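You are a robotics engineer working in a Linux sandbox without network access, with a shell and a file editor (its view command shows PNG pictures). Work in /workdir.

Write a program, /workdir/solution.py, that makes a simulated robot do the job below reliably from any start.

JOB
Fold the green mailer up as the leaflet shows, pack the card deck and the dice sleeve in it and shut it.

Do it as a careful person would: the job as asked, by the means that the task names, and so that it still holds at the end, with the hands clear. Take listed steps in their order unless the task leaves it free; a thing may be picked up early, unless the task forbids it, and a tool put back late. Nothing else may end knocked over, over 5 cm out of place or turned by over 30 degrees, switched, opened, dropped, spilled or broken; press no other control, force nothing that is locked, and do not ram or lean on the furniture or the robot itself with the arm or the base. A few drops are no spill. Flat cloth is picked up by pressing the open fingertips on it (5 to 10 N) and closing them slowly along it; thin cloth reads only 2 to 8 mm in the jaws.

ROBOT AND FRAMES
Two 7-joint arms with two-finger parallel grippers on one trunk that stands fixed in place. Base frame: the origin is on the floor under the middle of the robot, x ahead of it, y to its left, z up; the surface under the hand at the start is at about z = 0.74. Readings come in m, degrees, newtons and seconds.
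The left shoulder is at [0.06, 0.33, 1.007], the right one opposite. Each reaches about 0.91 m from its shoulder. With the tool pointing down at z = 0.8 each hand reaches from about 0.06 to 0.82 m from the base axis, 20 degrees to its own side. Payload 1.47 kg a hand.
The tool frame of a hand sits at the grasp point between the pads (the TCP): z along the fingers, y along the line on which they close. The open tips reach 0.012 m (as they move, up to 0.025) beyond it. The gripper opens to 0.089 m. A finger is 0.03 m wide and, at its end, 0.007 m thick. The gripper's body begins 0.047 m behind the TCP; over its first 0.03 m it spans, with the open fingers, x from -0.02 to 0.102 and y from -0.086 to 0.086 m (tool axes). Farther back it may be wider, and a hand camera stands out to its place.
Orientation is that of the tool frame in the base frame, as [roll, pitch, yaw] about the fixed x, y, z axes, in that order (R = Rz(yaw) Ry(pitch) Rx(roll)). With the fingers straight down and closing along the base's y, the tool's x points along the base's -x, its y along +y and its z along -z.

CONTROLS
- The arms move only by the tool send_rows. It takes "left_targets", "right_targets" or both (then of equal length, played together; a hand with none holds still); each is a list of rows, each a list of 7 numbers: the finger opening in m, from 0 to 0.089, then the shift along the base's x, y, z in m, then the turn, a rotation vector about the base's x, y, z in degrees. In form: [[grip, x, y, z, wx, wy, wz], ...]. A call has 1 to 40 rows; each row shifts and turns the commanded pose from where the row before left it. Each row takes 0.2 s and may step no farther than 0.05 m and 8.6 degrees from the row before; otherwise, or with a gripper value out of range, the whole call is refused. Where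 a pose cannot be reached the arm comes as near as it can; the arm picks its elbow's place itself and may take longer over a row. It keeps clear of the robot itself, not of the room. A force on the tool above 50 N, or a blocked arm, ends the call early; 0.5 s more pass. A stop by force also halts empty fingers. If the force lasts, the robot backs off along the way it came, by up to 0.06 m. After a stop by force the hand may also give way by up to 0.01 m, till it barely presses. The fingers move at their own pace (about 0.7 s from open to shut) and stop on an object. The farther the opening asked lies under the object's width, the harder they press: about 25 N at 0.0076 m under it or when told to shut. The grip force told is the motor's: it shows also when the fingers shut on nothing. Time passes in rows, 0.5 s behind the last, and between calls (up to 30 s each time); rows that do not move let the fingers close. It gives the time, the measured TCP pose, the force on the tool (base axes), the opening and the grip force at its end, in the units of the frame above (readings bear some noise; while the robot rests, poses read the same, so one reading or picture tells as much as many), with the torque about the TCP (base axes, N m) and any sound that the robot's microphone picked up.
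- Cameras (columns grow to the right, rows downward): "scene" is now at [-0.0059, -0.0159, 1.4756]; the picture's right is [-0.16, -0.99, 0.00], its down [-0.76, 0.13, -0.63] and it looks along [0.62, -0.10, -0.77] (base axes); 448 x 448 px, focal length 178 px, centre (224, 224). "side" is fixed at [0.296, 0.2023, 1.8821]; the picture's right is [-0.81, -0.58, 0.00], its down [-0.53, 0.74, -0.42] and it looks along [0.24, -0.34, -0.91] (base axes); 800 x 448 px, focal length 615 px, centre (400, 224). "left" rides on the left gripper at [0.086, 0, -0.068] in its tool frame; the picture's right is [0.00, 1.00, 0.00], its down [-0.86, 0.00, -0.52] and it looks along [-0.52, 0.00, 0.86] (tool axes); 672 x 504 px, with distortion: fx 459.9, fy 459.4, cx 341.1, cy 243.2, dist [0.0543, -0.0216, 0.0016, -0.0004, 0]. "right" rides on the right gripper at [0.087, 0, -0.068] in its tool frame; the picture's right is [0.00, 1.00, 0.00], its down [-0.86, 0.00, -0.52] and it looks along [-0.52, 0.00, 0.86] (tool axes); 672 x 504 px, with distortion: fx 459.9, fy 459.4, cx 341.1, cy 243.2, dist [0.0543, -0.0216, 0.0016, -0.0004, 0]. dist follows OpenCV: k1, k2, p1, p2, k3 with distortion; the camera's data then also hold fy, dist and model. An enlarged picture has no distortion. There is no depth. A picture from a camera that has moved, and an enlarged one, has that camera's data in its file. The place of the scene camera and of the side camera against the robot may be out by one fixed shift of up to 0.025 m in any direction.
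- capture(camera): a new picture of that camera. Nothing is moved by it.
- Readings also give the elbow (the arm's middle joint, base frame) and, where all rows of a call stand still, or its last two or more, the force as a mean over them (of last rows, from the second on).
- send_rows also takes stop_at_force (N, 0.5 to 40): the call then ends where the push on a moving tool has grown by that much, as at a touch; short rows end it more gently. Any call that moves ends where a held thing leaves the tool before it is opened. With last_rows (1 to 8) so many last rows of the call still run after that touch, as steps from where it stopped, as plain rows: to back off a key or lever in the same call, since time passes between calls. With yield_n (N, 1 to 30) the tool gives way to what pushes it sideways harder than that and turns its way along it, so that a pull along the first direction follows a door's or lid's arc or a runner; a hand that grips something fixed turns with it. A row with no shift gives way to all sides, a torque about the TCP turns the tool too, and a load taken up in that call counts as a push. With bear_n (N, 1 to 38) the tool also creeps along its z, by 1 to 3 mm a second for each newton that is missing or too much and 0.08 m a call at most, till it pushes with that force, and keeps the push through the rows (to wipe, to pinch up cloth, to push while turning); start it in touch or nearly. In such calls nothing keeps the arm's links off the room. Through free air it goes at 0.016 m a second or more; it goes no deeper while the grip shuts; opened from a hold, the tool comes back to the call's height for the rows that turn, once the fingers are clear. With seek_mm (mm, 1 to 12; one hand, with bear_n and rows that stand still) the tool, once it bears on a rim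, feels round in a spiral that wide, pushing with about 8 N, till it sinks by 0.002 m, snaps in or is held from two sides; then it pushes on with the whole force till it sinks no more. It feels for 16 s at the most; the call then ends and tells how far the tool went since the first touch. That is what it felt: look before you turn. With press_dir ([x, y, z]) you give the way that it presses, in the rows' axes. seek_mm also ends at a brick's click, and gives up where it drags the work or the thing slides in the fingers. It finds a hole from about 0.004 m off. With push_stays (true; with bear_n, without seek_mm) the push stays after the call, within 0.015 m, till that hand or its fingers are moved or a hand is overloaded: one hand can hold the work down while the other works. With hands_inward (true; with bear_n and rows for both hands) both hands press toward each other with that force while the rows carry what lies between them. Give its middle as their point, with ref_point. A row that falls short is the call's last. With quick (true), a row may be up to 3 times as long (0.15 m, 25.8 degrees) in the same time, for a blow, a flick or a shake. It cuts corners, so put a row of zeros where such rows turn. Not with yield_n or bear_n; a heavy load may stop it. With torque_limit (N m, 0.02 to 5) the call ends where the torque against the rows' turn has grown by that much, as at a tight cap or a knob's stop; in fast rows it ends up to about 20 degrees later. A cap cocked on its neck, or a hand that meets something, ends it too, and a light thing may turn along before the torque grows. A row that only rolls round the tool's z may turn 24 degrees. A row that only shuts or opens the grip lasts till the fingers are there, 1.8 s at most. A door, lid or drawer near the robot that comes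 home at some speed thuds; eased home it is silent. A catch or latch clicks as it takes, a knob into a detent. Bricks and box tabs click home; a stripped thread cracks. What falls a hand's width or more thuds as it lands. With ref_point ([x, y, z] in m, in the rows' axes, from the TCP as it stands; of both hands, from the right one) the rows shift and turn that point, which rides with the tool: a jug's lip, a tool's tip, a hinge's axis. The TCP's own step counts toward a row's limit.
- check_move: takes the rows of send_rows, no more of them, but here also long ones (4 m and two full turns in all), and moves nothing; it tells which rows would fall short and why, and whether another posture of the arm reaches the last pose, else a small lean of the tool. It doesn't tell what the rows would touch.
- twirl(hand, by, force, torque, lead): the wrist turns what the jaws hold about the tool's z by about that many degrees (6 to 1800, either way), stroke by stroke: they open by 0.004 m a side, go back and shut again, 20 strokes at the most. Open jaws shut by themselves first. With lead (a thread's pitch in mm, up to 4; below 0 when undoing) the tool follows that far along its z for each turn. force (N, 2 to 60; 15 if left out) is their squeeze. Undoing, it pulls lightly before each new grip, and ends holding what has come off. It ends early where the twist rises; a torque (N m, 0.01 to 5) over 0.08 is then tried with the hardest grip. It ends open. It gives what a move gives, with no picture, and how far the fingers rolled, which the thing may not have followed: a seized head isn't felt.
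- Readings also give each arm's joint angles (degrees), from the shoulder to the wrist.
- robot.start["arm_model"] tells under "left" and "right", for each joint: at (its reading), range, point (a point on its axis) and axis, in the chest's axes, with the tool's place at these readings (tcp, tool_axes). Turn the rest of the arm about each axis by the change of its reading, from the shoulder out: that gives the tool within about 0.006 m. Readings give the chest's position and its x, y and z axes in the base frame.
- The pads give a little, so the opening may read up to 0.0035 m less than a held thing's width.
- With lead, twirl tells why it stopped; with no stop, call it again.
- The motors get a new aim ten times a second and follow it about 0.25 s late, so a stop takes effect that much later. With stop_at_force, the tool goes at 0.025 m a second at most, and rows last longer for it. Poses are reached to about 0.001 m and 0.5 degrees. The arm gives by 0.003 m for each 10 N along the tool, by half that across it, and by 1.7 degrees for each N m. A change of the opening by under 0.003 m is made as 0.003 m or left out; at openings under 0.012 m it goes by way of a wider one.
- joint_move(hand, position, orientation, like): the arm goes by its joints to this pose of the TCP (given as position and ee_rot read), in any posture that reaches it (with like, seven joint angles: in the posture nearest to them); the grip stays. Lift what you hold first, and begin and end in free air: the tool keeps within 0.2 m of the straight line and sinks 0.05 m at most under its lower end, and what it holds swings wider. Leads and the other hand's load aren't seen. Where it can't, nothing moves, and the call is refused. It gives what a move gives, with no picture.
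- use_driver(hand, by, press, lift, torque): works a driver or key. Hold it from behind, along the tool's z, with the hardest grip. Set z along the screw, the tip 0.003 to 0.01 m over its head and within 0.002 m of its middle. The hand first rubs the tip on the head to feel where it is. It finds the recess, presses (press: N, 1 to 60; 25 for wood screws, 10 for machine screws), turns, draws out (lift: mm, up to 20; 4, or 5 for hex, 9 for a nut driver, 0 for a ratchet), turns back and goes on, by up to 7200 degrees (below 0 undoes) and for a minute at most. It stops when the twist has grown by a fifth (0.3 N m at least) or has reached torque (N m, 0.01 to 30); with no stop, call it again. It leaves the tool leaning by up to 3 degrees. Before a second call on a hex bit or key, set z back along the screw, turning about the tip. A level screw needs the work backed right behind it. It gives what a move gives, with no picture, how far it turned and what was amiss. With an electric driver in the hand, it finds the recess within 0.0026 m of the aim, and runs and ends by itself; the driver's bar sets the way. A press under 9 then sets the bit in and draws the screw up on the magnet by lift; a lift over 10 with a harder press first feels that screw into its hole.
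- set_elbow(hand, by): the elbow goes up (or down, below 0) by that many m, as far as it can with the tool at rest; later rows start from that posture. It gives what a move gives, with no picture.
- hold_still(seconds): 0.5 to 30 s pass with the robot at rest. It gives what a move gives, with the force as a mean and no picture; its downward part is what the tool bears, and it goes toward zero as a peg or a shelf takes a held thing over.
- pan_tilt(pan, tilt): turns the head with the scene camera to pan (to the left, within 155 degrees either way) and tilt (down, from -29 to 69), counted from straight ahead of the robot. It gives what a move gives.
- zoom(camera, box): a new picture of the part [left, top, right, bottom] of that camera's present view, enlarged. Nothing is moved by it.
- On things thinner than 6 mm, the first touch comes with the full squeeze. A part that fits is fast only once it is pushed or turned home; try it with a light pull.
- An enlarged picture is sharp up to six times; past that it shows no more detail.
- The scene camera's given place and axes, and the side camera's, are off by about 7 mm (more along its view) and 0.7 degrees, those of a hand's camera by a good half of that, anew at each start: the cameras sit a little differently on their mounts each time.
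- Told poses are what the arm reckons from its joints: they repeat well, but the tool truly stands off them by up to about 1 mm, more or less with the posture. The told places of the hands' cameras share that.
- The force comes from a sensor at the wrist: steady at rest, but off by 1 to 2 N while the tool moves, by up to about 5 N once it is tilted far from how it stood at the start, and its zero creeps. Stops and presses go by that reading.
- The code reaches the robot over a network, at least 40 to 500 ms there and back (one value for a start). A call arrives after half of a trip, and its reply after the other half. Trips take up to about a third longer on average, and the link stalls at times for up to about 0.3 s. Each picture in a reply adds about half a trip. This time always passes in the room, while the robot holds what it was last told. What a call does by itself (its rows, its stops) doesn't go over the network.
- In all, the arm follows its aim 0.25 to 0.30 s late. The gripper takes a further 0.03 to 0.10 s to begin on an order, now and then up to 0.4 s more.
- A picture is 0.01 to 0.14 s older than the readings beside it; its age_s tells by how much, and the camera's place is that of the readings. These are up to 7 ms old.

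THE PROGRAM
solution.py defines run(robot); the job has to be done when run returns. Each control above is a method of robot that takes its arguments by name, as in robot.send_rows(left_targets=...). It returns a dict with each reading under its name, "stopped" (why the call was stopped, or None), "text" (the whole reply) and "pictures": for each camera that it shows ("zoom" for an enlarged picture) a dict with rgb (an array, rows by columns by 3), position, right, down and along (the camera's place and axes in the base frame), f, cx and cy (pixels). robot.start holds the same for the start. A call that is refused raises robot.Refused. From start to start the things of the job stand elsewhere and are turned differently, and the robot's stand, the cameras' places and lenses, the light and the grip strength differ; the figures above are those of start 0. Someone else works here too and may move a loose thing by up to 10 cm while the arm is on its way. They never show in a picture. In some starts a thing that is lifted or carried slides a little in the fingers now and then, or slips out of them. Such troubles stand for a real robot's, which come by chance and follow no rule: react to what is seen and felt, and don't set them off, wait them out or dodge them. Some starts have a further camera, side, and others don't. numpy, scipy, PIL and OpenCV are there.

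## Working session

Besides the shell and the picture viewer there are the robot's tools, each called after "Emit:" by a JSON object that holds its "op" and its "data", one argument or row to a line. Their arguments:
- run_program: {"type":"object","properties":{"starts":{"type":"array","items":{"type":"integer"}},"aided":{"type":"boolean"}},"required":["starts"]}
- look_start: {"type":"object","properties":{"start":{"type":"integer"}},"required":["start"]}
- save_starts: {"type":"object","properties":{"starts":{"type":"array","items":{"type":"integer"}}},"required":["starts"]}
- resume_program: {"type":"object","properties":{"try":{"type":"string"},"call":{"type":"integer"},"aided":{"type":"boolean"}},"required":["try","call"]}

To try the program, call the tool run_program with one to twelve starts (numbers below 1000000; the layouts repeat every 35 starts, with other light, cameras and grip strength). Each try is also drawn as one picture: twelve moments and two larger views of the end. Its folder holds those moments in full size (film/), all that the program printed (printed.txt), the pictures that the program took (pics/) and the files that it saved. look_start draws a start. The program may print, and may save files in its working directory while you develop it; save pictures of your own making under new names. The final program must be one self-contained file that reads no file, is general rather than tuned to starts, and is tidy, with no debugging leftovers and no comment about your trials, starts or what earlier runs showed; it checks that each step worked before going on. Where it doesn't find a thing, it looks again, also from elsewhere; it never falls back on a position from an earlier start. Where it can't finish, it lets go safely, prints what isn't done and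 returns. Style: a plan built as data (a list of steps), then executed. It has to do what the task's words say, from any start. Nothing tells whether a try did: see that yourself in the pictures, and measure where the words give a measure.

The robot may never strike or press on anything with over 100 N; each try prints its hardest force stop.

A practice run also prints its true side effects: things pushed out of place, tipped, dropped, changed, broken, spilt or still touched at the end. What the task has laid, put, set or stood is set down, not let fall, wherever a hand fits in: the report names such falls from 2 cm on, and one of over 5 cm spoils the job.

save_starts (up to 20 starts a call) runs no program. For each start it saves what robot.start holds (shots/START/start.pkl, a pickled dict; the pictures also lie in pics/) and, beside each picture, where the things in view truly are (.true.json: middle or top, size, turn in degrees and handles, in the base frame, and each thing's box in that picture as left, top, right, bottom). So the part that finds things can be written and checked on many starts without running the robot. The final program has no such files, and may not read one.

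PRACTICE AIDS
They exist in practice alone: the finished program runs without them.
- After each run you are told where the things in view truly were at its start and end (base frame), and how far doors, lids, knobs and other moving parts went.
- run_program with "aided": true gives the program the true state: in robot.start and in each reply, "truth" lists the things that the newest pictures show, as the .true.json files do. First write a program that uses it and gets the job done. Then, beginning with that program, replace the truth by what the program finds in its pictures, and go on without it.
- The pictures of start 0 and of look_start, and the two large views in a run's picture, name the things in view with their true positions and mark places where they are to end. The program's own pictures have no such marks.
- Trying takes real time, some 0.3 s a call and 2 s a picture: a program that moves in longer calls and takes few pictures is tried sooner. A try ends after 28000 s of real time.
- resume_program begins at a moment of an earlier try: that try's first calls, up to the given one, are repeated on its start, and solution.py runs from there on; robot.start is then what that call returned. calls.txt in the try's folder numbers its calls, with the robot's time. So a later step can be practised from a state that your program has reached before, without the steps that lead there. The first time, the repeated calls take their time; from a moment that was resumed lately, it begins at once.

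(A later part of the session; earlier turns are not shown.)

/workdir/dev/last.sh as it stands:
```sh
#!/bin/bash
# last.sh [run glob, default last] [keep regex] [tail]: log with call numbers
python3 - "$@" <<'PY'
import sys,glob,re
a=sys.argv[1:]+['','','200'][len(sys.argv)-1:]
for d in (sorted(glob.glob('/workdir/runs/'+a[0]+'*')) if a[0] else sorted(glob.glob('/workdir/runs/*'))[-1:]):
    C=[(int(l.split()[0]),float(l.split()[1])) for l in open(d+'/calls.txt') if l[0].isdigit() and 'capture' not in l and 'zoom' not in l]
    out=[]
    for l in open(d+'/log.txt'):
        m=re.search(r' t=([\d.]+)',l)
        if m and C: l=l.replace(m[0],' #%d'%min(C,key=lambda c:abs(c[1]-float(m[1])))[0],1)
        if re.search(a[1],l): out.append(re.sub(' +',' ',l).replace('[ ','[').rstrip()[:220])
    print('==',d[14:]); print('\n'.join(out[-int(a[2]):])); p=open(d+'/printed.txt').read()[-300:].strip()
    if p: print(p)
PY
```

Emit:
{"op": "run_program", "data": {
  "starts": [106,107,108,110,111,112,113,114],
  "aided": true
}}

```text
start 106: the program ran to its end; ended at 1005 s after 569 calls; force stops 0; side effects: none; picture: runs/060_start106/film.png
truly, at the start (base frame, m): green mailer middle [0.491, -0.029, 0.741], turned -106.0 degrees; card deck middle [0.426, 0.34, 0.749], turned -95.0 degrees; green mailer inside top [0.495, -0.03, 0.742], turned -106.0 degrees; dice sleeve middle [0.444, -0.426, 0.751], turned 46.0 degrees; green mailer left inner wall middle [0.543, 0.152, 0.741], turned to 0.0 degrees (shut 90.0, open 0.0); green mailer left wall top middle [0.534, 0.12, 0.741], turned to 0.0 degrees (shut 90.0, open 0.0); green mailer left outer wall middle [0.525, 0.088, 0.741], turned to -0.0 degrees (shut 90.0, open 0.0); green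 mailer left front ear middle [0.442, 0.101, 0.741], turned to -0.0 degrees (shut 90.0, open 0.0); green mailer left back ear middle [0.601, 0.056, 0.741], turned to 0.0 degrees (shut 90.0, open 0.0); green mailer right inner wall middle [0.44, -0.21, 0.741], turned to 0.0 degrees (shut 90.0, open 0.0); green mailer right wall top middle [0.449, -0.178, 0.741], turned to 0.0 degrees (shut 90.0, open 0.0); green mailer right outer wall middle [0.458, -0.146, 0.741], turned to -0.0 degrees (shut 90.0, open 0.0); green mailer left lid wing middle [0.683, 0.026, 0.741], turned to 0.0 degrees (shut 90.0, open 0.0); green mailer right front ear middle [0.381, -0.114, 0.741], turned to -0.0 degrees (shut 90.0, open 0.0); green mailer right back ear middle [0.54, -0.159, 0.741], turned to 0.0 degrees (shut 90.0, open 0.0); green mailer front wall middle [0.41, -0.006, 0.741], turned to 0.0 degrees (shut 90.0, open 0.0)
truly, at the end (base frame, m): green mailer middle [0.516, -0.021, 0.741], turned -87.0 degrees; card deck middle [0.509, 0.027, 0.751], turned 93.0 degrees; green mailer inside top [0.52, -0.02, 0.742], turned -87.0 degrees; dice sleeve middle [0.444, -0.426, 0.751], turned 46.0 degrees; green mailer right lid wing middle [0.577, -0.123, 0.856], turned to 0.1 degrees (shut 90.0, open 0.0); green mailer left lid wing middle [0.564, 0.088, 0.856], turned to 0.7 degrees (shut 90.0, open 0.0); green mailer right wall top middle [0.521, -0.109, 0.803], turned to 88.6 degrees (shut 90.0, open 0.0); green mailer tuck flap middle [0.572, -0.017, 0.936], turned to 0.0 degrees (shut 90.0, open 0.0); green mailer right outer wall middle [0.521, -0.111, 0.772], turned to 89.6 degrees (shut 90.0, open 0.0); green mailer left wall top middle [0.511, 0.068, 0.803], turned to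 96.7 degrees (shut 90.0, open 0.0); green mailer right front ear middle [0.491, -0.111, 0.77], turned to 89.5 degrees (shut 90.0, open 0.0); green mailer right inner wall middle [0.521, -0.107, 0.773], turned to 91.6 degrees (shut 90.0, open 0.0); green mailer right back ear middle [0.551, -0.107, 0.771], turned to 89.5 degrees (shut 90.0, open 0.0); green mailer lid middle [0.571, -0.017, 0.855], turned to -0.3 degrees (shut 90.0, open 0.0); green mailer left outer wall middle [0.511, 0.07, 0.772], turned to 89.6 degrees (shut 90.0, open 0.0); green mailer left back ear middle [0.541, 0.07, 0.771], turned to 89.5 degrees (shut 90.0, open 0.0)
truly, parts that move: green mailer left inner wall turns from 90 (shut) to 0 (open) degrees: 0 at the start, 0 to 105.6 on the way, 83.7 at the end; green mailer left wall top turns from 90 (shut) to 0 (open) degrees: 0 at the start, 0 to 103.8 on the way, 96.7 at the end; green mailer left outer wall turns from 90 (shut) to 0 (open) degrees: -0 at the start, -0 to 90.4 on the way, 89.6 at the end; green mailer left front ear turns from 90 (shut) to 0 (open) degrees: -0 at the start, -10.6 to 167.7 on the way, 89.5 at the end; green mailer left back ear turns from 90 (shut) to 0 (open) degrees: 0 at the start, -1.2 to 153.1 on the way, 89.5 at the end; green mailer right inner wall turns from 90 (shut) to 0 (open) degrees: 0 at the start, 0 to 95.2 on the way, 91.6 at the end; green mailer right wall top turns from 90 (shut) to 0 (open) degrees: 0 at the start, 0 to 103.5 on the way, 88.6 at the end; green mailer right outer wall turns from 90 (shut) to 0 (open) degrees: -0 at the start, -0 to 90.4 on the way, 89.6 at the end

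start 107: the program ran to its end; ended at 1041 s after 572 calls; force stops 0; side effects: none; picture: runs/060_start107/film.png
truly, at the start (base frame, m): green mailer middle [0.598, -0.132, 0.741], turned -119.0 degrees; card deck middle [0.743, 0.091, 0.751], turned 124.0 degrees; green mailer inside top [0.601, -0.134, 0.742], turned -119.0 degrees; dice sleeve middle [0.735, -0.438, 0.751], turned -151.0 degrees
truly, at the end (base frame, m): green mailer middle [0.543, -0.174, 0.741], turned -109.0 degrees; card deck middle [0.554, -0.085, 0.813], turned -96.0 degrees; green mailer inside top [0.547, -0.176, 0.742], turned -109.0 degrees; dice sleeve middle [0.735, -0.438, 0.751], turned -151.0 degrees; green mailer right lid wing middle [0.561, -0.292, 0.856], turned to 0.3 degrees (shut 90.0, open 0.0); green mailer left lid wing middle [0.63, -0.092, 0.856], turned to -1.4 degrees (shut 90.0, open 0.0); green mailer tuck flap middle [0.596, -0.192, 0.936], turned to -0.0 degrees (shut 90.0, open 0.0); green mailer right wall top middle [0.515, -0.258, 0.803], turned to 88.7 degrees (shut 90.0, open 0.0); green mailer left wall top middle [0.572, -0.09, 0.803], turned to 91.6 degrees (shut 90.0, open 0.0); green mailer right back ear middle [0.543, -0.268, 0.77], turned to 89.5 degrees (shut 90.0, open 0.0); green mailer left front ear middle [0.544, -0.081, 0.77], turned to 89.5 degrees (shut 90.0, open 0.0); green mailer lid middle [0.595, -0.192, 0.855], turned to -0.4 degrees (shut 90.0, open 0.0); green mailer right outer wall middle [0.514, -0.26, 0.772], turned to 89.6 degrees (shut 90.0, open 0.0); green mailer right inner wall middle [0.516, -0.256, 0.773], turned to 91.6 degrees (shut 90.0, open 0.0); green mailer left outer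 wall middle [0.573, -0.088, 0.772], turned to 89.6 degrees (shut 90.0, open 0.0); green mailer left inner wall middle [0.571, -0.092, 0.772], turned to 88.7 degrees (shut 90.0, open 0.0)
truly, parts that move: green mailer right inner wall turns from 90 (shut) to 0 (open) degrees: 0 at the start, 0 to 103.5 on the way, 91.6 at the end; green mailer right wall top turns from 90 (shut) to 0 (open) degrees: 0 at the start, 0 to 103.6 on the way, 88.7 at the end; green mailer right outer wall turns from 90 (shut) to 0 (open) degrees: -0 at the start, -0 to 90.4 on the way, 89.6 at the end; green mailer right back ear turns from 90 (shut) to 0 (open) degrees: 0 at the start, -34.6 to 153.5 on the way, 89.5 at the end; green mailer right front ear turns from 90 (shut) to 0 (open) degrees: -0 at the start, -10.4 to 168.2 on the way, 89.5 at the end; green mailer right lid wing turns from 90 (shut) to 0 (open) degrees: 0 at the start, 0 to 0.4 on the way, 0.3 at the end; green mailer back wall turns from 90 (shut) to 0 (open) degrees: 0 at the start, -0.7 to 145.3 on the way, 89.7 at the end; green mailer front wall turns from 90 (shut) to 0 (open) degrees: -0 at the start, -0 to 146.1 on the way, 90.9 at the end

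start 108: the program ran to its end; ended at 1355 s after 667 calls; force stops 0; side effects: none; picture: runs/060_start108/film.png
truly, at the start (base frame, m): green mailer middle [0.569, 0.037, 0.741], turned -44.0 degrees; card deck middle [0.535, 0.336, 0.749], turned -151.0 degrees; green mailer inside top [0.572, 0.04, 0.742], turned -44.0 degrees; dice sleeve middle [0.514, -0.221, 0.751], turned -42.0 degrees; green mailer right front ear middle [0.593, -0.1, 0.741], turned to -0.0 degrees (shut 90.0, open 0.0); green mailer front wall middle [0.511, -0.024, 0.741], turned to 0.0 degrees (shut 90.0, open 0.0); green mailer left inner wall middle [0.433, 0.167, 0.741], turned to -0.0 degrees (shut 90.0, open 0.0); green mailer right outer wall middle [0.657, -0.047, 0.741], turned to -0.0 degrees (shut 90.0, open 0.0); green mailer left wall top middle [0.456, 0.144, 0.741], turned to -0.0 degrees (shut 90.0, open 0.0); green mailer right wall top middle [0.681, -0.07, 0.741], turned to 0.0 degrees (shut 90.0, open 0.0); green mailer left back ear middle [0.545, 0.175, 0.741], turned to 0.0 degrees (shut 90.0, open 0.0); green mailer right inner wall middle [0.705, -0.092, 0.741], turned to 0.0 degrees (shut 90.0, open 0.0); green mailer left lid wing middle [0.609, 0.233, 0.741], turned to 0.0 degrees (shut 90.0, open 0.0); green mailer left outer wall middle [0.48, 0.122, 0.741], turned to -0.0 degrees (shut 90.0, open 0.0); green mailer left front ear middle [0.431, 0.055, 0.741], turned to -0.0 degrees (shut 90.0, open 0.0); green mailer right back ear middle [0.707, 0.02, 0.741], turned to 0.0 degrees (shut 90.0, open 0.0)
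truly, at the end (base frame, m): green mailer middle [0.515, 0.003, 0.741], turned -92.0 degrees; card deck middle [0.518, 0.004, 0.751], turned 88.0 degrees; green mailer inside top [0.519, 0.003, 0.742], turned -92.0 degrees; dice sleeve middle [0.504, 0.004, 0.772], turned -92.0 degrees; green mailer left wall top middle [0.518, 0.092, 0.803], turned to 89.0 degrees (shut 90.0, open 0.0); green mailer right wall top middle [0.513, -0.086, 0.803], turned to 88.0 degrees (shut 90.0, open 0.0); green mailer left outer wall middle [0.518, 0.094, 0.772], turned to 89.6 degrees (shut 90.0, open 0.0); green mailer right outer wall middle [0.513, -0.088, 0.772], turned to 89.6 degrees (shut 90.0, open 0.0); green mailer left inner wall middle [0.518, 0.089, 0.773], turned to 91.0 degrees (shut 90.0, open 0.0); green mailer left front ear middle [0.487, 0.092, 0.771], turned to 89.5 degrees (shut 90.0, open 0.0); green mailer left lid wing middle [0.517, 0.082, 0.778], turned to 98.8 degrees (shut 90.0, open 0.0); green mailer right inner wall middle [0.513, -0.083, 0.773], turned to 91.9 degrees (shut 90.0, open 0.0); green mailer right back ear middle [0.542, -0.086, 0.77], turned to 89.5 degrees (shut 90.0, open 0.0); green mailer right lid wing middle [0.513, -0.074, 0.778], turned to 103.2 degrees (shut 90.0, open 0.0); green mailer left back ear middle [0.547, 0.091, 0.77], turned to 89.5 degrees (shut 90.0, open 0.0); green mailer right front ear middle [0.482, -0.085, 0.771], turned to 89.7 degrees (shut 90.0, open 0.0)
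truly, parts that move: green mailer right front ear turns from 90 (shut) to 0 (open) degrees: -0 at the start, -9.9 to 167.3 on the way, 89.7 at the end; green mailer front wall turns from 90 (shut) to 0 (open) degrees: 0 at the start, 0 to 145.8 on the way, 89.3 at the end; green mailer left inner wall turns from 90 (shut) to 0 (open) degrees: -0 at the start, -0 to 97.3 on the way, 91 at the end; green mailer right outer wall turns from 90 (shut) to 0 (open) degrees: -0 at the start, -0 to 90.4 on the way, 89.6 at the end; green mailer left wall top turns from 90 (shut) to 0 (open) degrees: -0 at the start, -0 to 103.8 on the way, 89 at the end; green mailer right wall top turns from 90 (shut) to 0 (open) degrees: 0 at the start, 0 to 103.5 on the way, 88 at the end; green mailer left back ear turns from 90 (shut) to 0 (open) degrees: 0 at the start, -1.2 to 153.8 on the way, 89.5 at the end; green mailer right inner wall turns from 90 (shut) to 0 (open) degrees: 0 at the start, 0 to 100.2 on the way, 91.9 at the end

start 110: the program ran to its end; ended at 1652 s after 802 calls; force stops 0; side effects: dice sleeve was let fall 3 cm into its place; picture: runs/060_start110/film.png
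truly, at the start (base frame, m): green mailer middle [0.576, -0.162, 0.741], turned -14.0 degrees; card deck middle [0.63, 0.289, 0.749], turned -174.0 degrees; green mailer inside top [0.577, -0.158, 0.742], turned -14.0 degrees; dice sleeve middle [0.5, -0.395, 0.751], turned 54.0 degrees; green mailer left front ear middle [0.447, -0.215, 0.741], turned to -0.0 degrees (shut 90.0, open 0.0); green mailer front wall middle [0.555, -0.244, 0.741], turned to 0.0 degrees (shut 90.0, open 0.0); green mailer left lid wing middle [0.515, 0.028, 0.741], turned to 0.0 degrees (shut 90.0, open 0.0); green mailer left back ear middle [0.488, -0.054, 0.741], turned to 0.0 degrees (shut 90.0, open 0.0); green mailer left inner wall middle [0.393, -0.116, 0.741], turned to -0.0 degrees (shut 90.0, open 0.0); green mailer left outer wall middle [0.458, -0.132, 0.741], turned to -0.0 degrees (shut 90.0, open 0.0); green mailer left wall top middle [0.425, -0.124, 0.741], turned to -0.0 degrees (shut 90.0, open 0.0); green mailer right front ear middle [0.664, -0.27, 0.741], turned to -0.0 degrees (shut 90.0, open 0.0); green mailer lid middle [0.617, 0.001, 0.741], turned to -0.0 degrees (shut 90.0, open 0.0); green mailer back wall middle [0.597, -0.08, 0.741], turned to -0.0 degrees (shut 90.0, open 0.0); green mailer tuck flap middle [0.636, 0.079, 0.741], turned to -0.0 degrees (shut 90.0, open 0.0); green mailer right outer wall middle [0.694, -0.192, 0.741], turned to -0.0 degrees (shut 90.0, open 0.0)
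truly, at the end (base frame, m): green mailer middle [0.619, 0.11, 0.741], turned -91.0 degrees; card deck middle [0.619, 0.117, 0.751], turned 85.0 degrees; green mailer inside top [0.623, 0.11, 0.742], turned -91.0 degrees; dice sleeve middle [0.578, 0.078, 0.768], turned 89.0 degrees; green mailer left lid wing middle [0.675, 0.215, 0.856], turned to 1.0 degrees (shut 90.0, open 0.0); green mailer right lid wing middle [0.672, 0.003, 0.856], turned to 1.1 degrees (shut 90.0, open 0.0); green mailer left wall top middle [0.62, 0.199, 0.803], turned to 88.1 degrees (shut 90.0, open 0.0); green mailer tuck flap middle [0.676, 0.109, 0.936], turned to -0.0 degrees (shut 90.0, open 0.0); green mailer left outer wall middle [0.62, 0.201, 0.772], turned to 89.6 degrees (shut 90.0, open 0.0); green mailer left front ear middle [0.59, 0.199, 0.771], turned to 89.5 degrees (shut 90.0, open 0.0); green mailer left inner wall middle [0.62, 0.196, 0.773], turned to 91.7 degrees (shut 90.0, open 0.0); green mailer left back ear middle [0.65, 0.198, 0.77], turned to 89.5 degrees (shut 90.0, open 0.0); green mailer right wall top middle [0.617, 0.021, 0.803], turned to 88.4 degrees (shut 90.0, open 0.0); green mailer lid middle [0.674, 0.109, 0.855], turned to -1.0 degrees (shut 90.0, open 0.0); green mailer right outer wall middle [0.617, 0.019, 0.772], turned to 89.6 degrees (shut 90.0, open 0.0); green mailer right front ear middle [0.587, 0.022, 0.771], turned to 89.5 degrees (shut 90.0, open 0.0)
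truly, parts that move: green mailer left front ear turns from 90 (shut) to 0 (open) degrees: -0 at the start, -9.7 to 168.3 on the way, 89.5 at the end; green mailer front wall turns from 90 (shut) to 0 (open) degrees: 0 at the start, 0 to 145.7 on the way, 88.9 at the end; green mailer left lid wing turns from 90 (shut) to 0 (open) degrees: 0 at the start, 0 to 1.2 on the way, 1 at the end; green mailer left back ear turns from 90 (shut) to 0 (open) degrees: 0 at the start, -1.2 to 152.3 on the way, 89.5 at the end; green mailer left inner wall turns from 90 (shut) to 0 (open) degrees: -0 at the start, -0 to 94.6 on the way, 91.7 at the end; green mailer left outer wall turns from 90 (shut) to 0 (open) degrees: -0 at the start, -0 to 90.4 on the way, 89.6 at the end; green mailer left wall top turns from 90 (shut) to 0 (open) degrees: -0 at the start, -0 to 104.1 on the way, 88.1 at the end; green mailer right front ear turns from 90 (shut) to 0 (open) degrees: -0 at the start, -9.7 to 164.9 on the way, 89.5 at the end

start 111: the program ran to its end; ended at 1119 s after 598 calls; force stops 0; side effects: none; picture: runs/060_start111/film.png
truly, at the start (base frame, m): green mailer middle [0.5, 0.128, 0.741], turned -104.0 degrees; card deck middle [0.623, 0.431, 0.749], turned 98.0 degrees; green mailer inside top [0.504, 0.127, 0.742], turned -104.0 degrees; dice sleeve middle [0.417, -0.246, 0.751], turned -122.0 degrees; green mailer right inner wall middle [0.453, -0.054, 0.741], turned to 0.0 degrees (shut 90.0, open 0.0); green mailer right wall top middle [0.461, -0.022, 0.741], turned to 0.0 degrees (shut 90.0, open 0.0); green mailer right outer wall middle [0.469, 0.01, 0.741], turned to -0.0 degrees (shut 90.0, open 0.0); green mailer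 right back ear middle [0.552, -0.001, 0.741], turned to 0.0 degrees (shut 90.0, open 0.0); green mailer right front ear middle [0.392, 0.04, 0.741], turned to -0.0 degrees (shut 90.0, open 0.0); green mailer right lid wing middle [0.637, -0.017, 0.741], turned to 0.0 degrees (shut 90.0, open 0.0); green mailer back wall middle [0.582, 0.107, 0.741], turned to -0.0 degrees (shut 90.0, open 0.0); green mailer front wall middle [0.418, 0.149, 0.741], turned to 0.0 degrees (shut 90.0, open 0.0); green mailer lid middle [0.662, 0.086, 0.741], turned to -0.0 degrees (shut 90.0, open 0.0); green mailer tuck flap middle [0.74, 0.066, 0.741], turned to -0.0 degrees (shut 90.0, open 0.0); green mailer left back ear middle [0.608, 0.216, 0.741], turned to 0.0 degrees (shut 90.0, open 0.0); green mailer left outer wall middle [0.53, 0.246, 0.741], turned to -0.0 degrees (shut 90.0, open 0.0)
truly, at the end (base frame, m): green mailer middle [0.51, -0.14, 0.741], turned -90.0 degrees; card deck middle [0.506, -0.101, 0.751], turned -90.0 degrees; green mailer inside top [0.514, -0.14, 0.742], turned -90.0 degrees; dice sleeve middle [0.505, -0.177, 0.753], turned -135.0 degrees; green mailer left lid wing middle [0.543, -0.034, 0.852], turned to 0.9 degrees (shut 90.0, open 0.0); green mailer right lid wing middle [0.543, -0.246, 0.852], turned to 0.1 degrees (shut 90.0, open 0.0); green mailer left wall top middle [0.51, -0.051, 0.803], turned to 88.1 degrees (shut 90.0, open 0.0); green mailer right wall top middle [0.51, -0.229, 0.803], turned to 89.5 degrees (shut 90.0, open 0.0); green mailer tuck flap middle [0.542, -0.14, 0.921], turned to -61.7 degrees (shut 90.0, open 0.0); green mailer left outer wall middle [0.51, -0.049, 0.772], turned to 89.6 degrees (shut 90.0, open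 0.0); green mailer right outer wall middle [0.51, -0.231, 0.772], turned to 89.6 degrees (shut 90.0, open 0.0); green mailer left inner wall middle [0.51, -0.054, 0.773], turned to 92.0 degrees (shut 90.0, open 0.0); green mailer right inner wall middle [0.51, -0.226, 0.773], turned to 90.4 degrees (shut 90.0, open 0.0); green mailer left back ear middle [0.54, -0.051, 0.771], turned to 89.5 degrees (shut 90.0, open 0.0); green mailer left front ear middle [0.48, -0.051, 0.77], turned to 89.5 degrees (shut 90.0, open 0.0); green mailer right back ear middle [0.54, -0.229, 0.771], turned to 89.5 degrees (shut 90.0, open 0.0)
truly, parts that move: green mailer right inner wall turns from 90 (shut) to 0 (open) degrees: 0 at the start, 0 to 101.9 on the way, 90.4 at the end; green mailer right wall top turns from 90 (shut) to 0 (open) degrees: 0 at the start, 0 to 103.8 on the way, 89.5 at the end; green mailer right outer wall turns from 90 (shut) to 0 (open) degrees: -0 at the start, -0.3 to 90.4 on the way, 89.6 at the end; green mailer right back ear turns from 90 (shut) to 0 (open) degrees: 0 at the start, -34.7 to 152.8 on the way, 89.5 at the end; green mailer right front ear turns from 90 (shut) to 0 (open) degrees: -0 at the start, -10.3 to 166.7 on the way, 89.5 at the end; green mailer right lid wing turns from 90 (shut) to 0 (open) degrees: 0 at the start, 0 to 0.1 on the way, 0.1 at the end; green mailer back wall turns from 90 (shut) to 0 (open) degrees: -0 at the start, -0.7 to 145.2 on the way, 89.6 at the end; green mailer front wall turns from 90 (shut) to 0 (open) degrees: 0 at the start, 0 to 146 on the way, 90.5 at the end

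start 112: the program ran to its end; ended at 1220 s after 660 calls; force stops 0; side effects: none; picture: runs/060_start112/film.png
truly, at the start (base frame, m): green mailer middle [0.58, 0.007, 0.741], turned -33.0 degrees; card deck middle [0.424, 0.299, 0.749], turned -15.0 degrees; green mailer inside top [0.583, 0.01, 0.742], turned -33.0 degrees; dice sleeve middle [0.576, -0.261, 0.751], turned -136.0 degrees; green mailer left lid wing middle [0.584, 0.206, 0.741], turned to 0.0 degrees (shut 90.0, open 0.0); green mailer left back ear middle [0.532, 0.137, 0.741], turned to 0.0 degrees (shut 90.0, open 0.0); green mailer lid middle [0.672, 0.147, 0.741], turned to -0.0 degrees (shut 90.0, open 0.0); green mailer front wall middle [0.535, -0.064, 0.741], turned to 0.0 degrees (shut 90.0, open 0.0); green mailer tuck flap middle [0.715, 0.215, 0.741], turned to -0.0 degrees (shut 90.0, open 0.0); green mailer right front ear middle [0.629, -0.124, 0.741], turned to -0.0 degrees (shut 90.0, open 0.0); green mailer back wall middle [0.626, 0.078, 0.741], turned to -0.0 degrees (shut 90.0, open 0.0); green mailer left outer wall middle [0.478, 0.073, 0.741], turned to -0.0 degrees (shut 90.0, open 0.0); green mailer left wall top middle [0.45, 0.091, 0.741], turned to 0.0 degrees (shut 90.0, open 0.0); green mailer left inner wall middle [0.423, 0.109, 0.741], turned to 0.0 degrees (shut 90.0, open 0.0); green mailer left front ear middle [0.441, -0.002, 0.741], turned to -0.0 degrees (shut 90.0, open 0.0); green mailer right lid wing middle [0.761, 0.091, 0.741], turned to 0.0 degrees (shut 90.0, open 0.0)
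truly, at the end (base frame, m): green mailer middle [0.514, 0.004, 0.741], turned -91.0 degrees; card deck middle [0.516, 0.004, 0.751], turned -91.0 degrees; green mailer inside top [0.518, 0.004, 0.742], turned -91.0 degrees; dice sleeve middle [0.501, 0.004, 0.772], turned -91.0 degrees; green mailer left wall top middle [0.515, 0.093, 0.803], turned to 89.6 degrees (shut 90.0, open 0.0); green mailer right wall top middle [0.513, -0.085, 0.803], turned to 91.3 degrees (shut 90.0, open 0.0); green mailer left outer wall middle [0.515, 0.095, 0.772], turned to 89.6 degrees (shut 90.0, open 0.0); green mailer right outer wall middle [0.513, -0.087, 0.772], turned to 89.6 degrees (shut 90.0, open 0.0); green mailer left inner wall middle [0.515, 0.09, 0.773], turned to 90.4 degrees (shut 90.0, open 0.0); green mailer left lid wing middle [0.515, 0.083, 0.778], turned to 98.4 degrees (shut 90.0, open 0.0); green mailer right inner wall middle [0.513, -0.082, 0.772], turned to 88.7 degrees (shut 90.0, open 0.0); green mailer left front ear middle [0.485, 0.093, 0.771], turned to 89.5 degrees (shut 90.0, open 0.0); green mailer left back ear middle [0.544, 0.092, 0.77], turned to 89.5 degrees (shut 90.0, open 0.0); green mailer right back ear middle [0.542, -0.085, 0.77], turned to 89.5 degrees (shut 90.0, open 0.0); green mailer right lid wing middle [0.513, -0.073, 0.778], turned to 103.2 degrees (shut 90.0, open 0.0); green mailer right front ear middle [0.482, -0.084, 0.771], turned to 89.8 degrees (shut 90.0, open 0.0)
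truly, parts that move: green mailer left lid wing turns from 90 (shut) to 0 (open) degrees: 0 at the start, 0 to 172 on the way, 98.4 at the end; green mailer left back ear turns from 90 (shut) to 0 (open) degrees: 0 at the start, -1.2 to 153.8 on the way, 89.5 at the end; green mailer lid turns from 90 (shut) to 0 (open) degrees: -0 at the start, -1.1 to 91.2 on the way, 91.2 at the end; green mailer front wall turns from 90 (shut) to 0 (open) degrees: 0 at the start, 0 to 145.7 on the way, 89.3 at the end; green mailer tuck flap turns from 90 (shut) to 0 (open) degrees: -0 at the start, -0 to 133.2 on the way, 88.4 at the end; green mailer right front ear turns from 90 (shut) to 0 (open) degrees: -0 at the start, -9.8 to 170.4 on the way, 89.8 at the end; green mailer back wall turns from 90 (shut) to 0 (open) degrees: -0 at the start, -0.6 to 145.3 on the way, 91.1 at the end; green mailer left outer wall turns from 90 (shut) to 0 (open) degrees: -0 at the start, -0 to 90.4 on the way, 89.6 at the end

start 113: the program ran to its end; ended at 1163 s after 654 calls; force stops 0; side effects: none; picture: runs/060_start113/film.png
truly, at the start (base frame, m): green mailer middle [0.5, -0.068, 0.741], turned -154.0 degrees; card deck middle [0.467, 0.182, 0.749], turned -117.0 degrees; green mailer inside top [0.502, -0.071, 0.742], turned -154.0 degrees; dice sleeve middle [0.441, -0.356, 0.751], turned -31.0 degrees; green mailer front wall middle [0.464, 0.008, 0.741], turned to 0.0 degrees (shut 90.0, open 0.0); green mailer left front ear middle [0.566, 0.055, 0.741], turned to -0.0 degrees (shut 90.0, open 0.0); green mailer right front ear middle [0.364, -0.041, 0.741], turned to -0.0 degrees (shut 90.0, open 0.0); green mailer left outer wall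 middle [0.61, -0.015, 0.741], turned to -0.0 degrees (shut 90.0, open 0.0); green mailer left wall top middle [0.64, -0.001, 0.741], turned to 0.0 degrees (shut 90.0, open 0.0); green mailer right outer wall middle [0.39, -0.12, 0.741], turned to -0.0 degrees (shut 90.0, open 0.0); green mailer right back ear middle [0.435, -0.191, 0.741], turned to 0.0 degrees (shut 90.0, open 0.0); green mailer left inner wall middle [0.67, 0.013, 0.741], turned to 0.0 degrees (shut 90.0, open 0.0); green mailer right lid wing middle [0.478, -0.266, 0.741], turned to 0.0 degrees (shut 90.0, open 0.0); green mailer right wall top middle [0.36, -0.135, 0.741], turned to -0.0 degrees (shut 90.0, open 0.0); green mailer right inner wall middle [0.331, -0.149, 0.741], turned to -0.0 degrees (shut 90.0, open 0.0); green mailer back wall middle [0.537, -0.144, 0.741], turned to -0.0 degrees (shut 90.0, open 0.0)
truly, at the end (base frame, m): green mailer middle [0.515, 0.004, 0.741], turned -90.0 degrees; card deck middle [0.52, 0.004, 0.751], turned 90.0 degrees; green mailer inside top [0.519, 0.004, 0.742], turned -90.0 degrees; dice sleeve middle [0.502, 0.004, 0.772], turned 90.0 degrees; green mailer right wall top middle [0.515, -0.085, 0.803], turned to 88.9 degrees (shut 90.0, open 0.0); green mailer left wall top middle [0.515, 0.093, 0.803], turned to 90.6 degrees (shut 90.0, open 0.0); green mailer right outer wall middle [0.515, -0.087, 0.772], turned to 89.6 degrees (shut 90.0, open 0.0); green mailer left outer wall middle [0.515, 0.095, 0.772], turned to 89.6 degrees (shut 90.0, open 0.0); green mailer right inner wall middle [0.515, -0.082, 0.773], turned to 91.1 degrees (shut 90.0, open 0.0); green mailer right front ear middle [0.485, -0.085, 0.771], turned to 89.6 degrees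 (shut 90.0, open 0.0); green mailer right lid wing middle [0.515, -0.073, 0.778], turned to 103.2 degrees (shut 90.0, open 0.0); green mailer left inner wall middle [0.515, 0.09, 0.772], turned to 89.4 degrees (shut 90.0, open 0.0); green mailer left lid wing middle [0.515, 0.083, 0.778], turned to 98.4 degrees (shut 90.0, open 0.0); green mailer left front ear middle [0.485, 0.093, 0.771], turned to 89.5 degrees (shut 90.0, open 0.0); green mailer left back ear middle [0.544, 0.093, 0.77], turned to 89.5 degrees (shut 90.0, open 0.0); green mailer lid middle [0.515, 0.004, 0.801], turned to 91.3 degrees (shut 90.0, open 0.0)
truly, parts that move: green mailer front wall turns from 90 (shut) to 0 (open) degrees: 0 at the start, 0 to 146 on the way, 89.3 at the end; green mailer left front ear turns from 90 (shut) to 0 (open) degrees: -0 at the start, -10.3 to 165.2 on the way, 89.5 at the end; green mailer right front ear turns from 90 (shut) to 0 (open) degrees: -0 at the start, -10.3 to 168 on the way, 89.6 at the end; green mailer left outer wall turns from 90 (shut) to 0 (open) degrees: -0 at the start, -0 to 90.4 on the way, 89.6 at the end; green mailer left wall top turns from 90 (shut) to 0 (open) degrees: 0 at the start, 0 to 103.6 on the way, 90.6 at the end; green mailer right outer wall turns from 90 (shut) to 0 (open) degrees: -0 at the start, -0 to 90.4 on the way, 89.6 at the end; green mailer right back ear turns from 90 (shut) to 0 (open) degrees: 0 at the start, -34.3 to 154 on the way, 89.5 at the end; green mailer left inner wall turns from 90 (shut) to 0 (open) degrees: 0 at the start, 0 to 106.5 on the way, 89.4 at the end

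start 114: the program ran to its end; ended at 1268 s after 580 calls; force stops 0; side effects: none; picture: runs/060_start114/film.png
truly, at the start (base frame, m): green mailer middle [0.491, -0.104, 0.741], turned -6.0 degrees; card deck middle [0.463, 0.361, 0.749], turned 125.0 degrees; green mailer inside top [0.492, -0.1, 0.742], turned -6.0 degrees; dice sleeve middle [0.448, -0.285, 0.751], turned -37.0 degrees; green mailer front wall middle [0.483, -0.188, 0.741], turned to 0.0 degrees (shut 90.0, open 0.0); green mailer tuck flap middle [0.516, 0.142, 0.741], turned to -0.0 degrees (shut 90.0, open 0.0); green mailer right front ear middle [0.594, -0.198, 0.741], turned to -0.0 degrees (shut 90.0, open 0.0); green mailer left lid wing middle [0.403, 0.074, 0.741], turned to 0.0 degrees (shut 90.0, open 0.0); green mailer left front ear middle [0.372, -0.176, 0.741], turned to -0.0 degrees (shut 90.0, open 0.0); green mailer lid middle [0.508, 0.063, 0.741], turned to -0.0 degrees (shut 90.0, open 0.0); green mailer left back ear middle [0.388, -0.011, 0.741], turned to 0.0 degrees (shut 90.0, open 0.0); green mailer right outer wall middle [0.613, -0.117, 0.741], turned to -0.0 degrees (shut 90.0, open 0.0); green mailer back wall middle [0.5, -0.02, 0.741], turned to -0.0 degrees (shut 90.0, open 0.0); green mailer left outer wall middle [0.37, -0.092, 0.741], turned to -0.0 degrees (shut 90.0, open 0.0); green mailer right lid wing middle [0.613, 0.053, 0.741], turned to 0.0 degrees (shut 90.0, open 0.0); green mailer right wall top middle [0.646, -0.12, 0.741], turned to 0.0 degrees (shut 90.0, open 0.0)
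truly, at the end (base frame, m): green mailer middle [0.516, 0.014, 0.741], turned -89.0 degrees; card deck middle [0.521, 0.007, 0.751], turned -87.0 degrees; green mailer inside top [0.52, 0.014, 0.742], turned -89.0 degrees; dice sleeve middle [0.504, 0.016, 0.772], turned 91.0 degrees; green mailer right wall top middle [0.517, -0.075, 0.803], turned to 88.1 degrees (shut 90.0, open 0.0); green mailer left wall top middle [0.514, 0.102, 0.803], turned to 89.9 degrees (shut 90.0, open 0.0); green mailer right outer wall middle [0.517, -0.077, 0.772], turned to 89.6 degrees (shut 90.0, open 0.0); green mailer left outer wall middle [0.514, 0.105, 0.772], turned to 89.6 degrees (shut 90.0, open 0.0); green mailer right inner wall middle [0.517, -0.072, 0.773], turned to 91.8 degrees (shut 90.0, open 0.0); green mailer right front ear middle [0.486, -0.075, 0.771], turned to 89.5 degrees (shut 90.0, open 0.0); green mailer left inner wall middle [0.514, 0.1, 0.773], turned to 89.8 degrees (shut 90.0, open 0.0); green mailer left lid wing middle [0.514, 0.093, 0.778], turned to 99.1 degrees (shut 90.0, open 0.0); green mailer right lid wing middle [0.516, -0.063, 0.778], turned to 103.2 degrees (shut 90.0, open 0.0); green mailer right back ear middle [0.546, -0.074, 0.77], turned to 89.5 degrees (shut 90.0, open 0.0); green mailer left back ear middle [0.544, 0.103, 0.77], turned to 89.5 degrees (shut 90.0, open 0.0); green mailer left front ear middle [0.484, 0.102, 0.771], turned to 89.5 degrees (shut 90.0, open 0.0)
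truly, parts that move: green mailer front wall turns from 90 (shut) to 0 (open) degrees: 0 at the start, 0 to 145.9 on the way, 89.2 at the end; green mailer tuck flap turns from 90 (shut) to 0 (open) degrees: -0 at the start, -0 to 135.4 on the way, 88.6 at the end; green mailer right front ear turns from 90 (shut) to 0 (open) degrees: -0 at the start, -10 to 167.3 on the way, 89.5 at the end; green mailer left lid wing turns from 90 (shut) to 0 (open) degrees: 0 at the start, 0 to 172 on the way, 99.1 at the end; green mailer left front ear turns from 90 (shut) to 0 (open) degrees: -0 at the start, -10 to 167 on the way, 89.5 at the end; green mailer lid turns from 90 (shut) to 0 (open) degrees: -0 at the start, -0.8 to 91.1 on the way, 91 at the end; green mailer left back ear turns from 90 (shut) to 0 (open) degrees: 0 at the start, -1.2 to 153.7 on the way, 89.5 at the end; green mailer right outer wall turns from 90 (shut) to 0 (open) degrees: -0 at the start, -0 to 90.4 on the way, 89.6 at the end
```

```bash
cd /workdir; for s in 106 107 110 111; do dev/last.sh 060_start$s '' 3000 | awk '/DROP/{f=1} f' | grep 'DROP\|Could\|item\|IN\|STEP\|Not' | cut -c1-150 | sed 's/ |[lr] e=.* dbox/ dbox/' | head -17; echo; done
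```

```text
DROP card deck 55
Could not pack the card deck: the card deck slipped out
relieve<stand_clear:759 #446 dbox=-6,-1,0,2 INcard=-50,-18,41,9,48
STEP 11 pack call=456
 item card in_tray v64 False s=2.52 q=0.20
glide:690<carry<put_at<retrieve<pack:1289 #466 dbox=0,-1,0,0 INcard=-50,-17,47,8,47
carry:861<put_at<retrieve<pack:1289 #468 dbox=0,-1,-6,0 INcard=-50,-17,41,8,47 !! stopped in row 6 (right hand): the force 
 item card find:1122 v68 True s=2.48 q=0.00 err=31.0,-16.0,82.0
 item card find:1122 v69 True s=2.82 q=0.00 err=-33.0,-86.0,58.0
 item card find:1122 v70 False s=1.22 q=0.00
 item card find:1122 v71 True s=2.70 q=0.00 err=-9.0,33.0,-14.0
 item card find:1122 v72 False s=1.41 q=0.00
Could not pack the card deck: the card deck is not to be found
STEP 11 pack call=496
 item card in_tray v74 False s=2.54 q=0.31
hold_front:814<put_at<retrieve<pack:1289 #501 dbox=-3,-1,0,1 INcard=-47,-5,10,0,0
glide:690<carry<put_at<retrieve<pack:1289 #506 dbox=-1,-2,0,-0 INcard=-46,-4,16,0,0

DROP card deck 85
Could not pack the card deck: the card deck slipped out
STEP 11 pack call=497
 item card in_tray v73 False s=2.06 q=0.15
 item card find:1122 v77 True s=2.83 q=0.00 err=28.0,-23.0,3.0
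 item card find:1122 v78 True s=2.92 q=0.00 err=-4.0,-79.0,87.0
 item card find:1122 v79 False s=1.19 q=0.00
 item card find:1122 v80 True s=2.66 q=0.00 err=-12.0,61.0,87.0
 item card hover:1112 v81 True s=2.80 q=0.41 err=43.5,-53.3,89.4
 item card hover:1112 v82 True s=2.96 q=0.50 err=-27.5,-46.1,-0.2
 item card hover:1112 v83 True s=2.92 q=0.54 err=9.2,19.3,88.8
 item card hover:1112 v84 True s=2.87 q=0.49 err=40.9,35.4,-89.7
 item card hover:1112 v85 True s=2.91 q=0.51 err=-42.5,39.8,-89.1
 item card find:1122 v86 False s=1.17 q=0.00
Could not pack the card deck: the card deck is not to be found
STEP 11 pack call=557
 item card in_tray v88 False s=1.97 q=0.16

DROP dice sleeve 40
Could not pack the dice sleeve: the dice sleeve slipped out
relieve<stand_clear:759 #503 dbox=1,-0,0,1 INdice=36,-34,52,-3,25
STEP 12 pack call=513
 item dice in_tray v72 True s=2.59 q=0.77 err=-2.5,0.7,-1.5
 item dice in_tray:1203 v72 True s=2.59 q=0.77 err=-2.5,0.7,-1.5
pinch:666<take<regrip<settle<pack:1293 #521 dbox=3,-1,0,0 INdice=36,-38,52,-3,25
pinch:667<take<regrip<settle<pack:1293 #522 dbox=10,-6,4,-4 INcard=-1,-1,15,-1,5 INdice=33,-46,52,-3,25
take:1140<regrip<settle<pack:1293 #523 dbox=10,-5,17,-5 INcard=0,-1,27,0,5 held=0,1,-0 tilt=25
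set_down:1179<regrip<settle<pack:1293 #525 dbox=30,33,4,0 INcard=0,0,15,-1,5 held=0,1,-1 tilt=25
set_down:1181<regrip<settle<pack:1293 #526 dbox=27,31,0,-1 INcard=-1,-0,10,-1,0 held=1,0,21 tilt=11
set_down:1184<regrip<settle<pack:1293 #527 dbox=27,31,0,-1 INdice=32,-39,30,0,11
 item dice in_tray:1203 v74 True s=2.82 q=0.93 err=-0.3,7.5,-0.1
take:1140<regrip<settle<pack:1293 #543 dbox=2,-0,13,1 INcard=-2,-0,23,-2,0 held=-7,1,21 tilt=11 fr=87
set_down:1179<regrip<settle<pack:1293 #545 dbox=29,23,0,-0 INcard=-2,-0,11,-2,0 held=-8,0,21 tilt=11 fr=86
 item dice in_tray:1203 v76 True s=2.78 q=0.90 err=-0.5,8.5,-0.6
take:1140<regrip<settle<pack:1293 #563 dbox=2,-0,13,-0 INcard=-3,-0,24,-2,1 held=-9,1,21 tilt=11

DROP dice sleeve 75
set_down:1179<fetch<pack:1292 #433 dbox=9,69,0,-11 INcard=-4,6,10,-1,0 held=8,-0,47 tilt=52 !! stopped in row 3 (right hand
Could not pack the dice sleeve: something is in the way of the dice sleeve
stand_clear:756 #434 dbox=-24,-357,0,11 INcard=-32,5,10,-2,0 INdice=41,-12,40,-44,36
STEP 12 pack call=453
 item dice in_tray v65 True s=2.35 q=0.42 err=-1.4,1.9,9.3
glide:690<carry<put_at<pack:1290 #463 dbox=-0,1,-1,0 INcard=-33,5,15,-2,1 INdice=42,-10,45,-43,36
carry:861<put_at<pack:1290 #465 dbox=0,0,-6,0 INcard=-32,5,11,-2,0 INdice=42,-11,40,-44,36 !! stopped in row 6 (left hand)
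 item dice in_tray:1203 v68 True s=2.42 q=0.47 err=2.1,8.1,-21.1
take:1134<regrip<settle<pack:1293 #479 dbox=41,-1,0,8 INcard=-39,-5,10,1,0 INdice=38,-5,12,-44,0 li=51 tu=-114
Could not pack the dice sleeve: the fingers came down on the dice sleeve
STEP 12 pack call=503
 item dice in_tray v76 False s=2.32 q=0.18
hold_front:814<put_at<retrieve<pack:1289 #508 dbox=1,2,0,-2 INcard=-37,-2,10,-1,0 li=24
glide:690<carry<put_at<retrieve<pack:1289 #513 dbox=-1,3,-3,0 INcard=-36,-2,14,-2,2 INdice=39,-3,15,-46,2 li=24
carry:861<put_at<retrieve<pack:1289 #515 dbox=1,3,-6,0 INcard=-37,-3,11,-1,0 INdice=39,-4,12,-45,0 li=24 !! stopped in row 5
 item dice find:1122 v86 True s=2.55 q=0.00 err=-22.0,0.0,-9.0
```

```bash
cd /workdir; for d in runs/060*; do echo ${d#runs/} $(grep -A1 'glide.*curl_flap' $d/log.txt | grep '^curl_flap' | grep 'o[RL]=[5-9]\|i[RL]=3' | grep -o '\b[ro][RL]=[0-9]*' | tr '\n' ' ') $(grep 'glide.*raise_back' $d/log.txt | grep -o '[fb]eR=[0-9]*') $(awk '/DROP/{exit} /Could/' $d/log.txt); done
```

```text
060_start106 oL=7 rR=4 oR=86 rL=4 oL=87 beR=94 Could not roll in the right side wall: the back wall has fallen back
060_start107 oL=7 rR=6 oR=86 rL=3 oL=87 beR=95 Could not roll in the right side wall: the back wall has fallen back Could not pack the card deck: the left hand shut to 48.9 mm and missed its hold
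060_start108 oL=6 rR=4 oR=86 rL=4 oL=86 beR=93
060_start110 oL=7 rR=3 oR=86 rL=3 oL=87 beR=94 Could not roll in the right side wall: the back wall has fallen back Could not pack the card deck: the left hand shut to 48.3 mm and missed its hold
060_start111 oL=6 rR=3 oR=86 rL=3 oL=87
060_start112 oL=7 rR=19 oR=83 rL=3 oL=87 feR=93
060_start113 oL=6 rR=3 rL=4 oL=86
060_start114 oL=7 rR=3 oR=87 rL=4 oL=86
```

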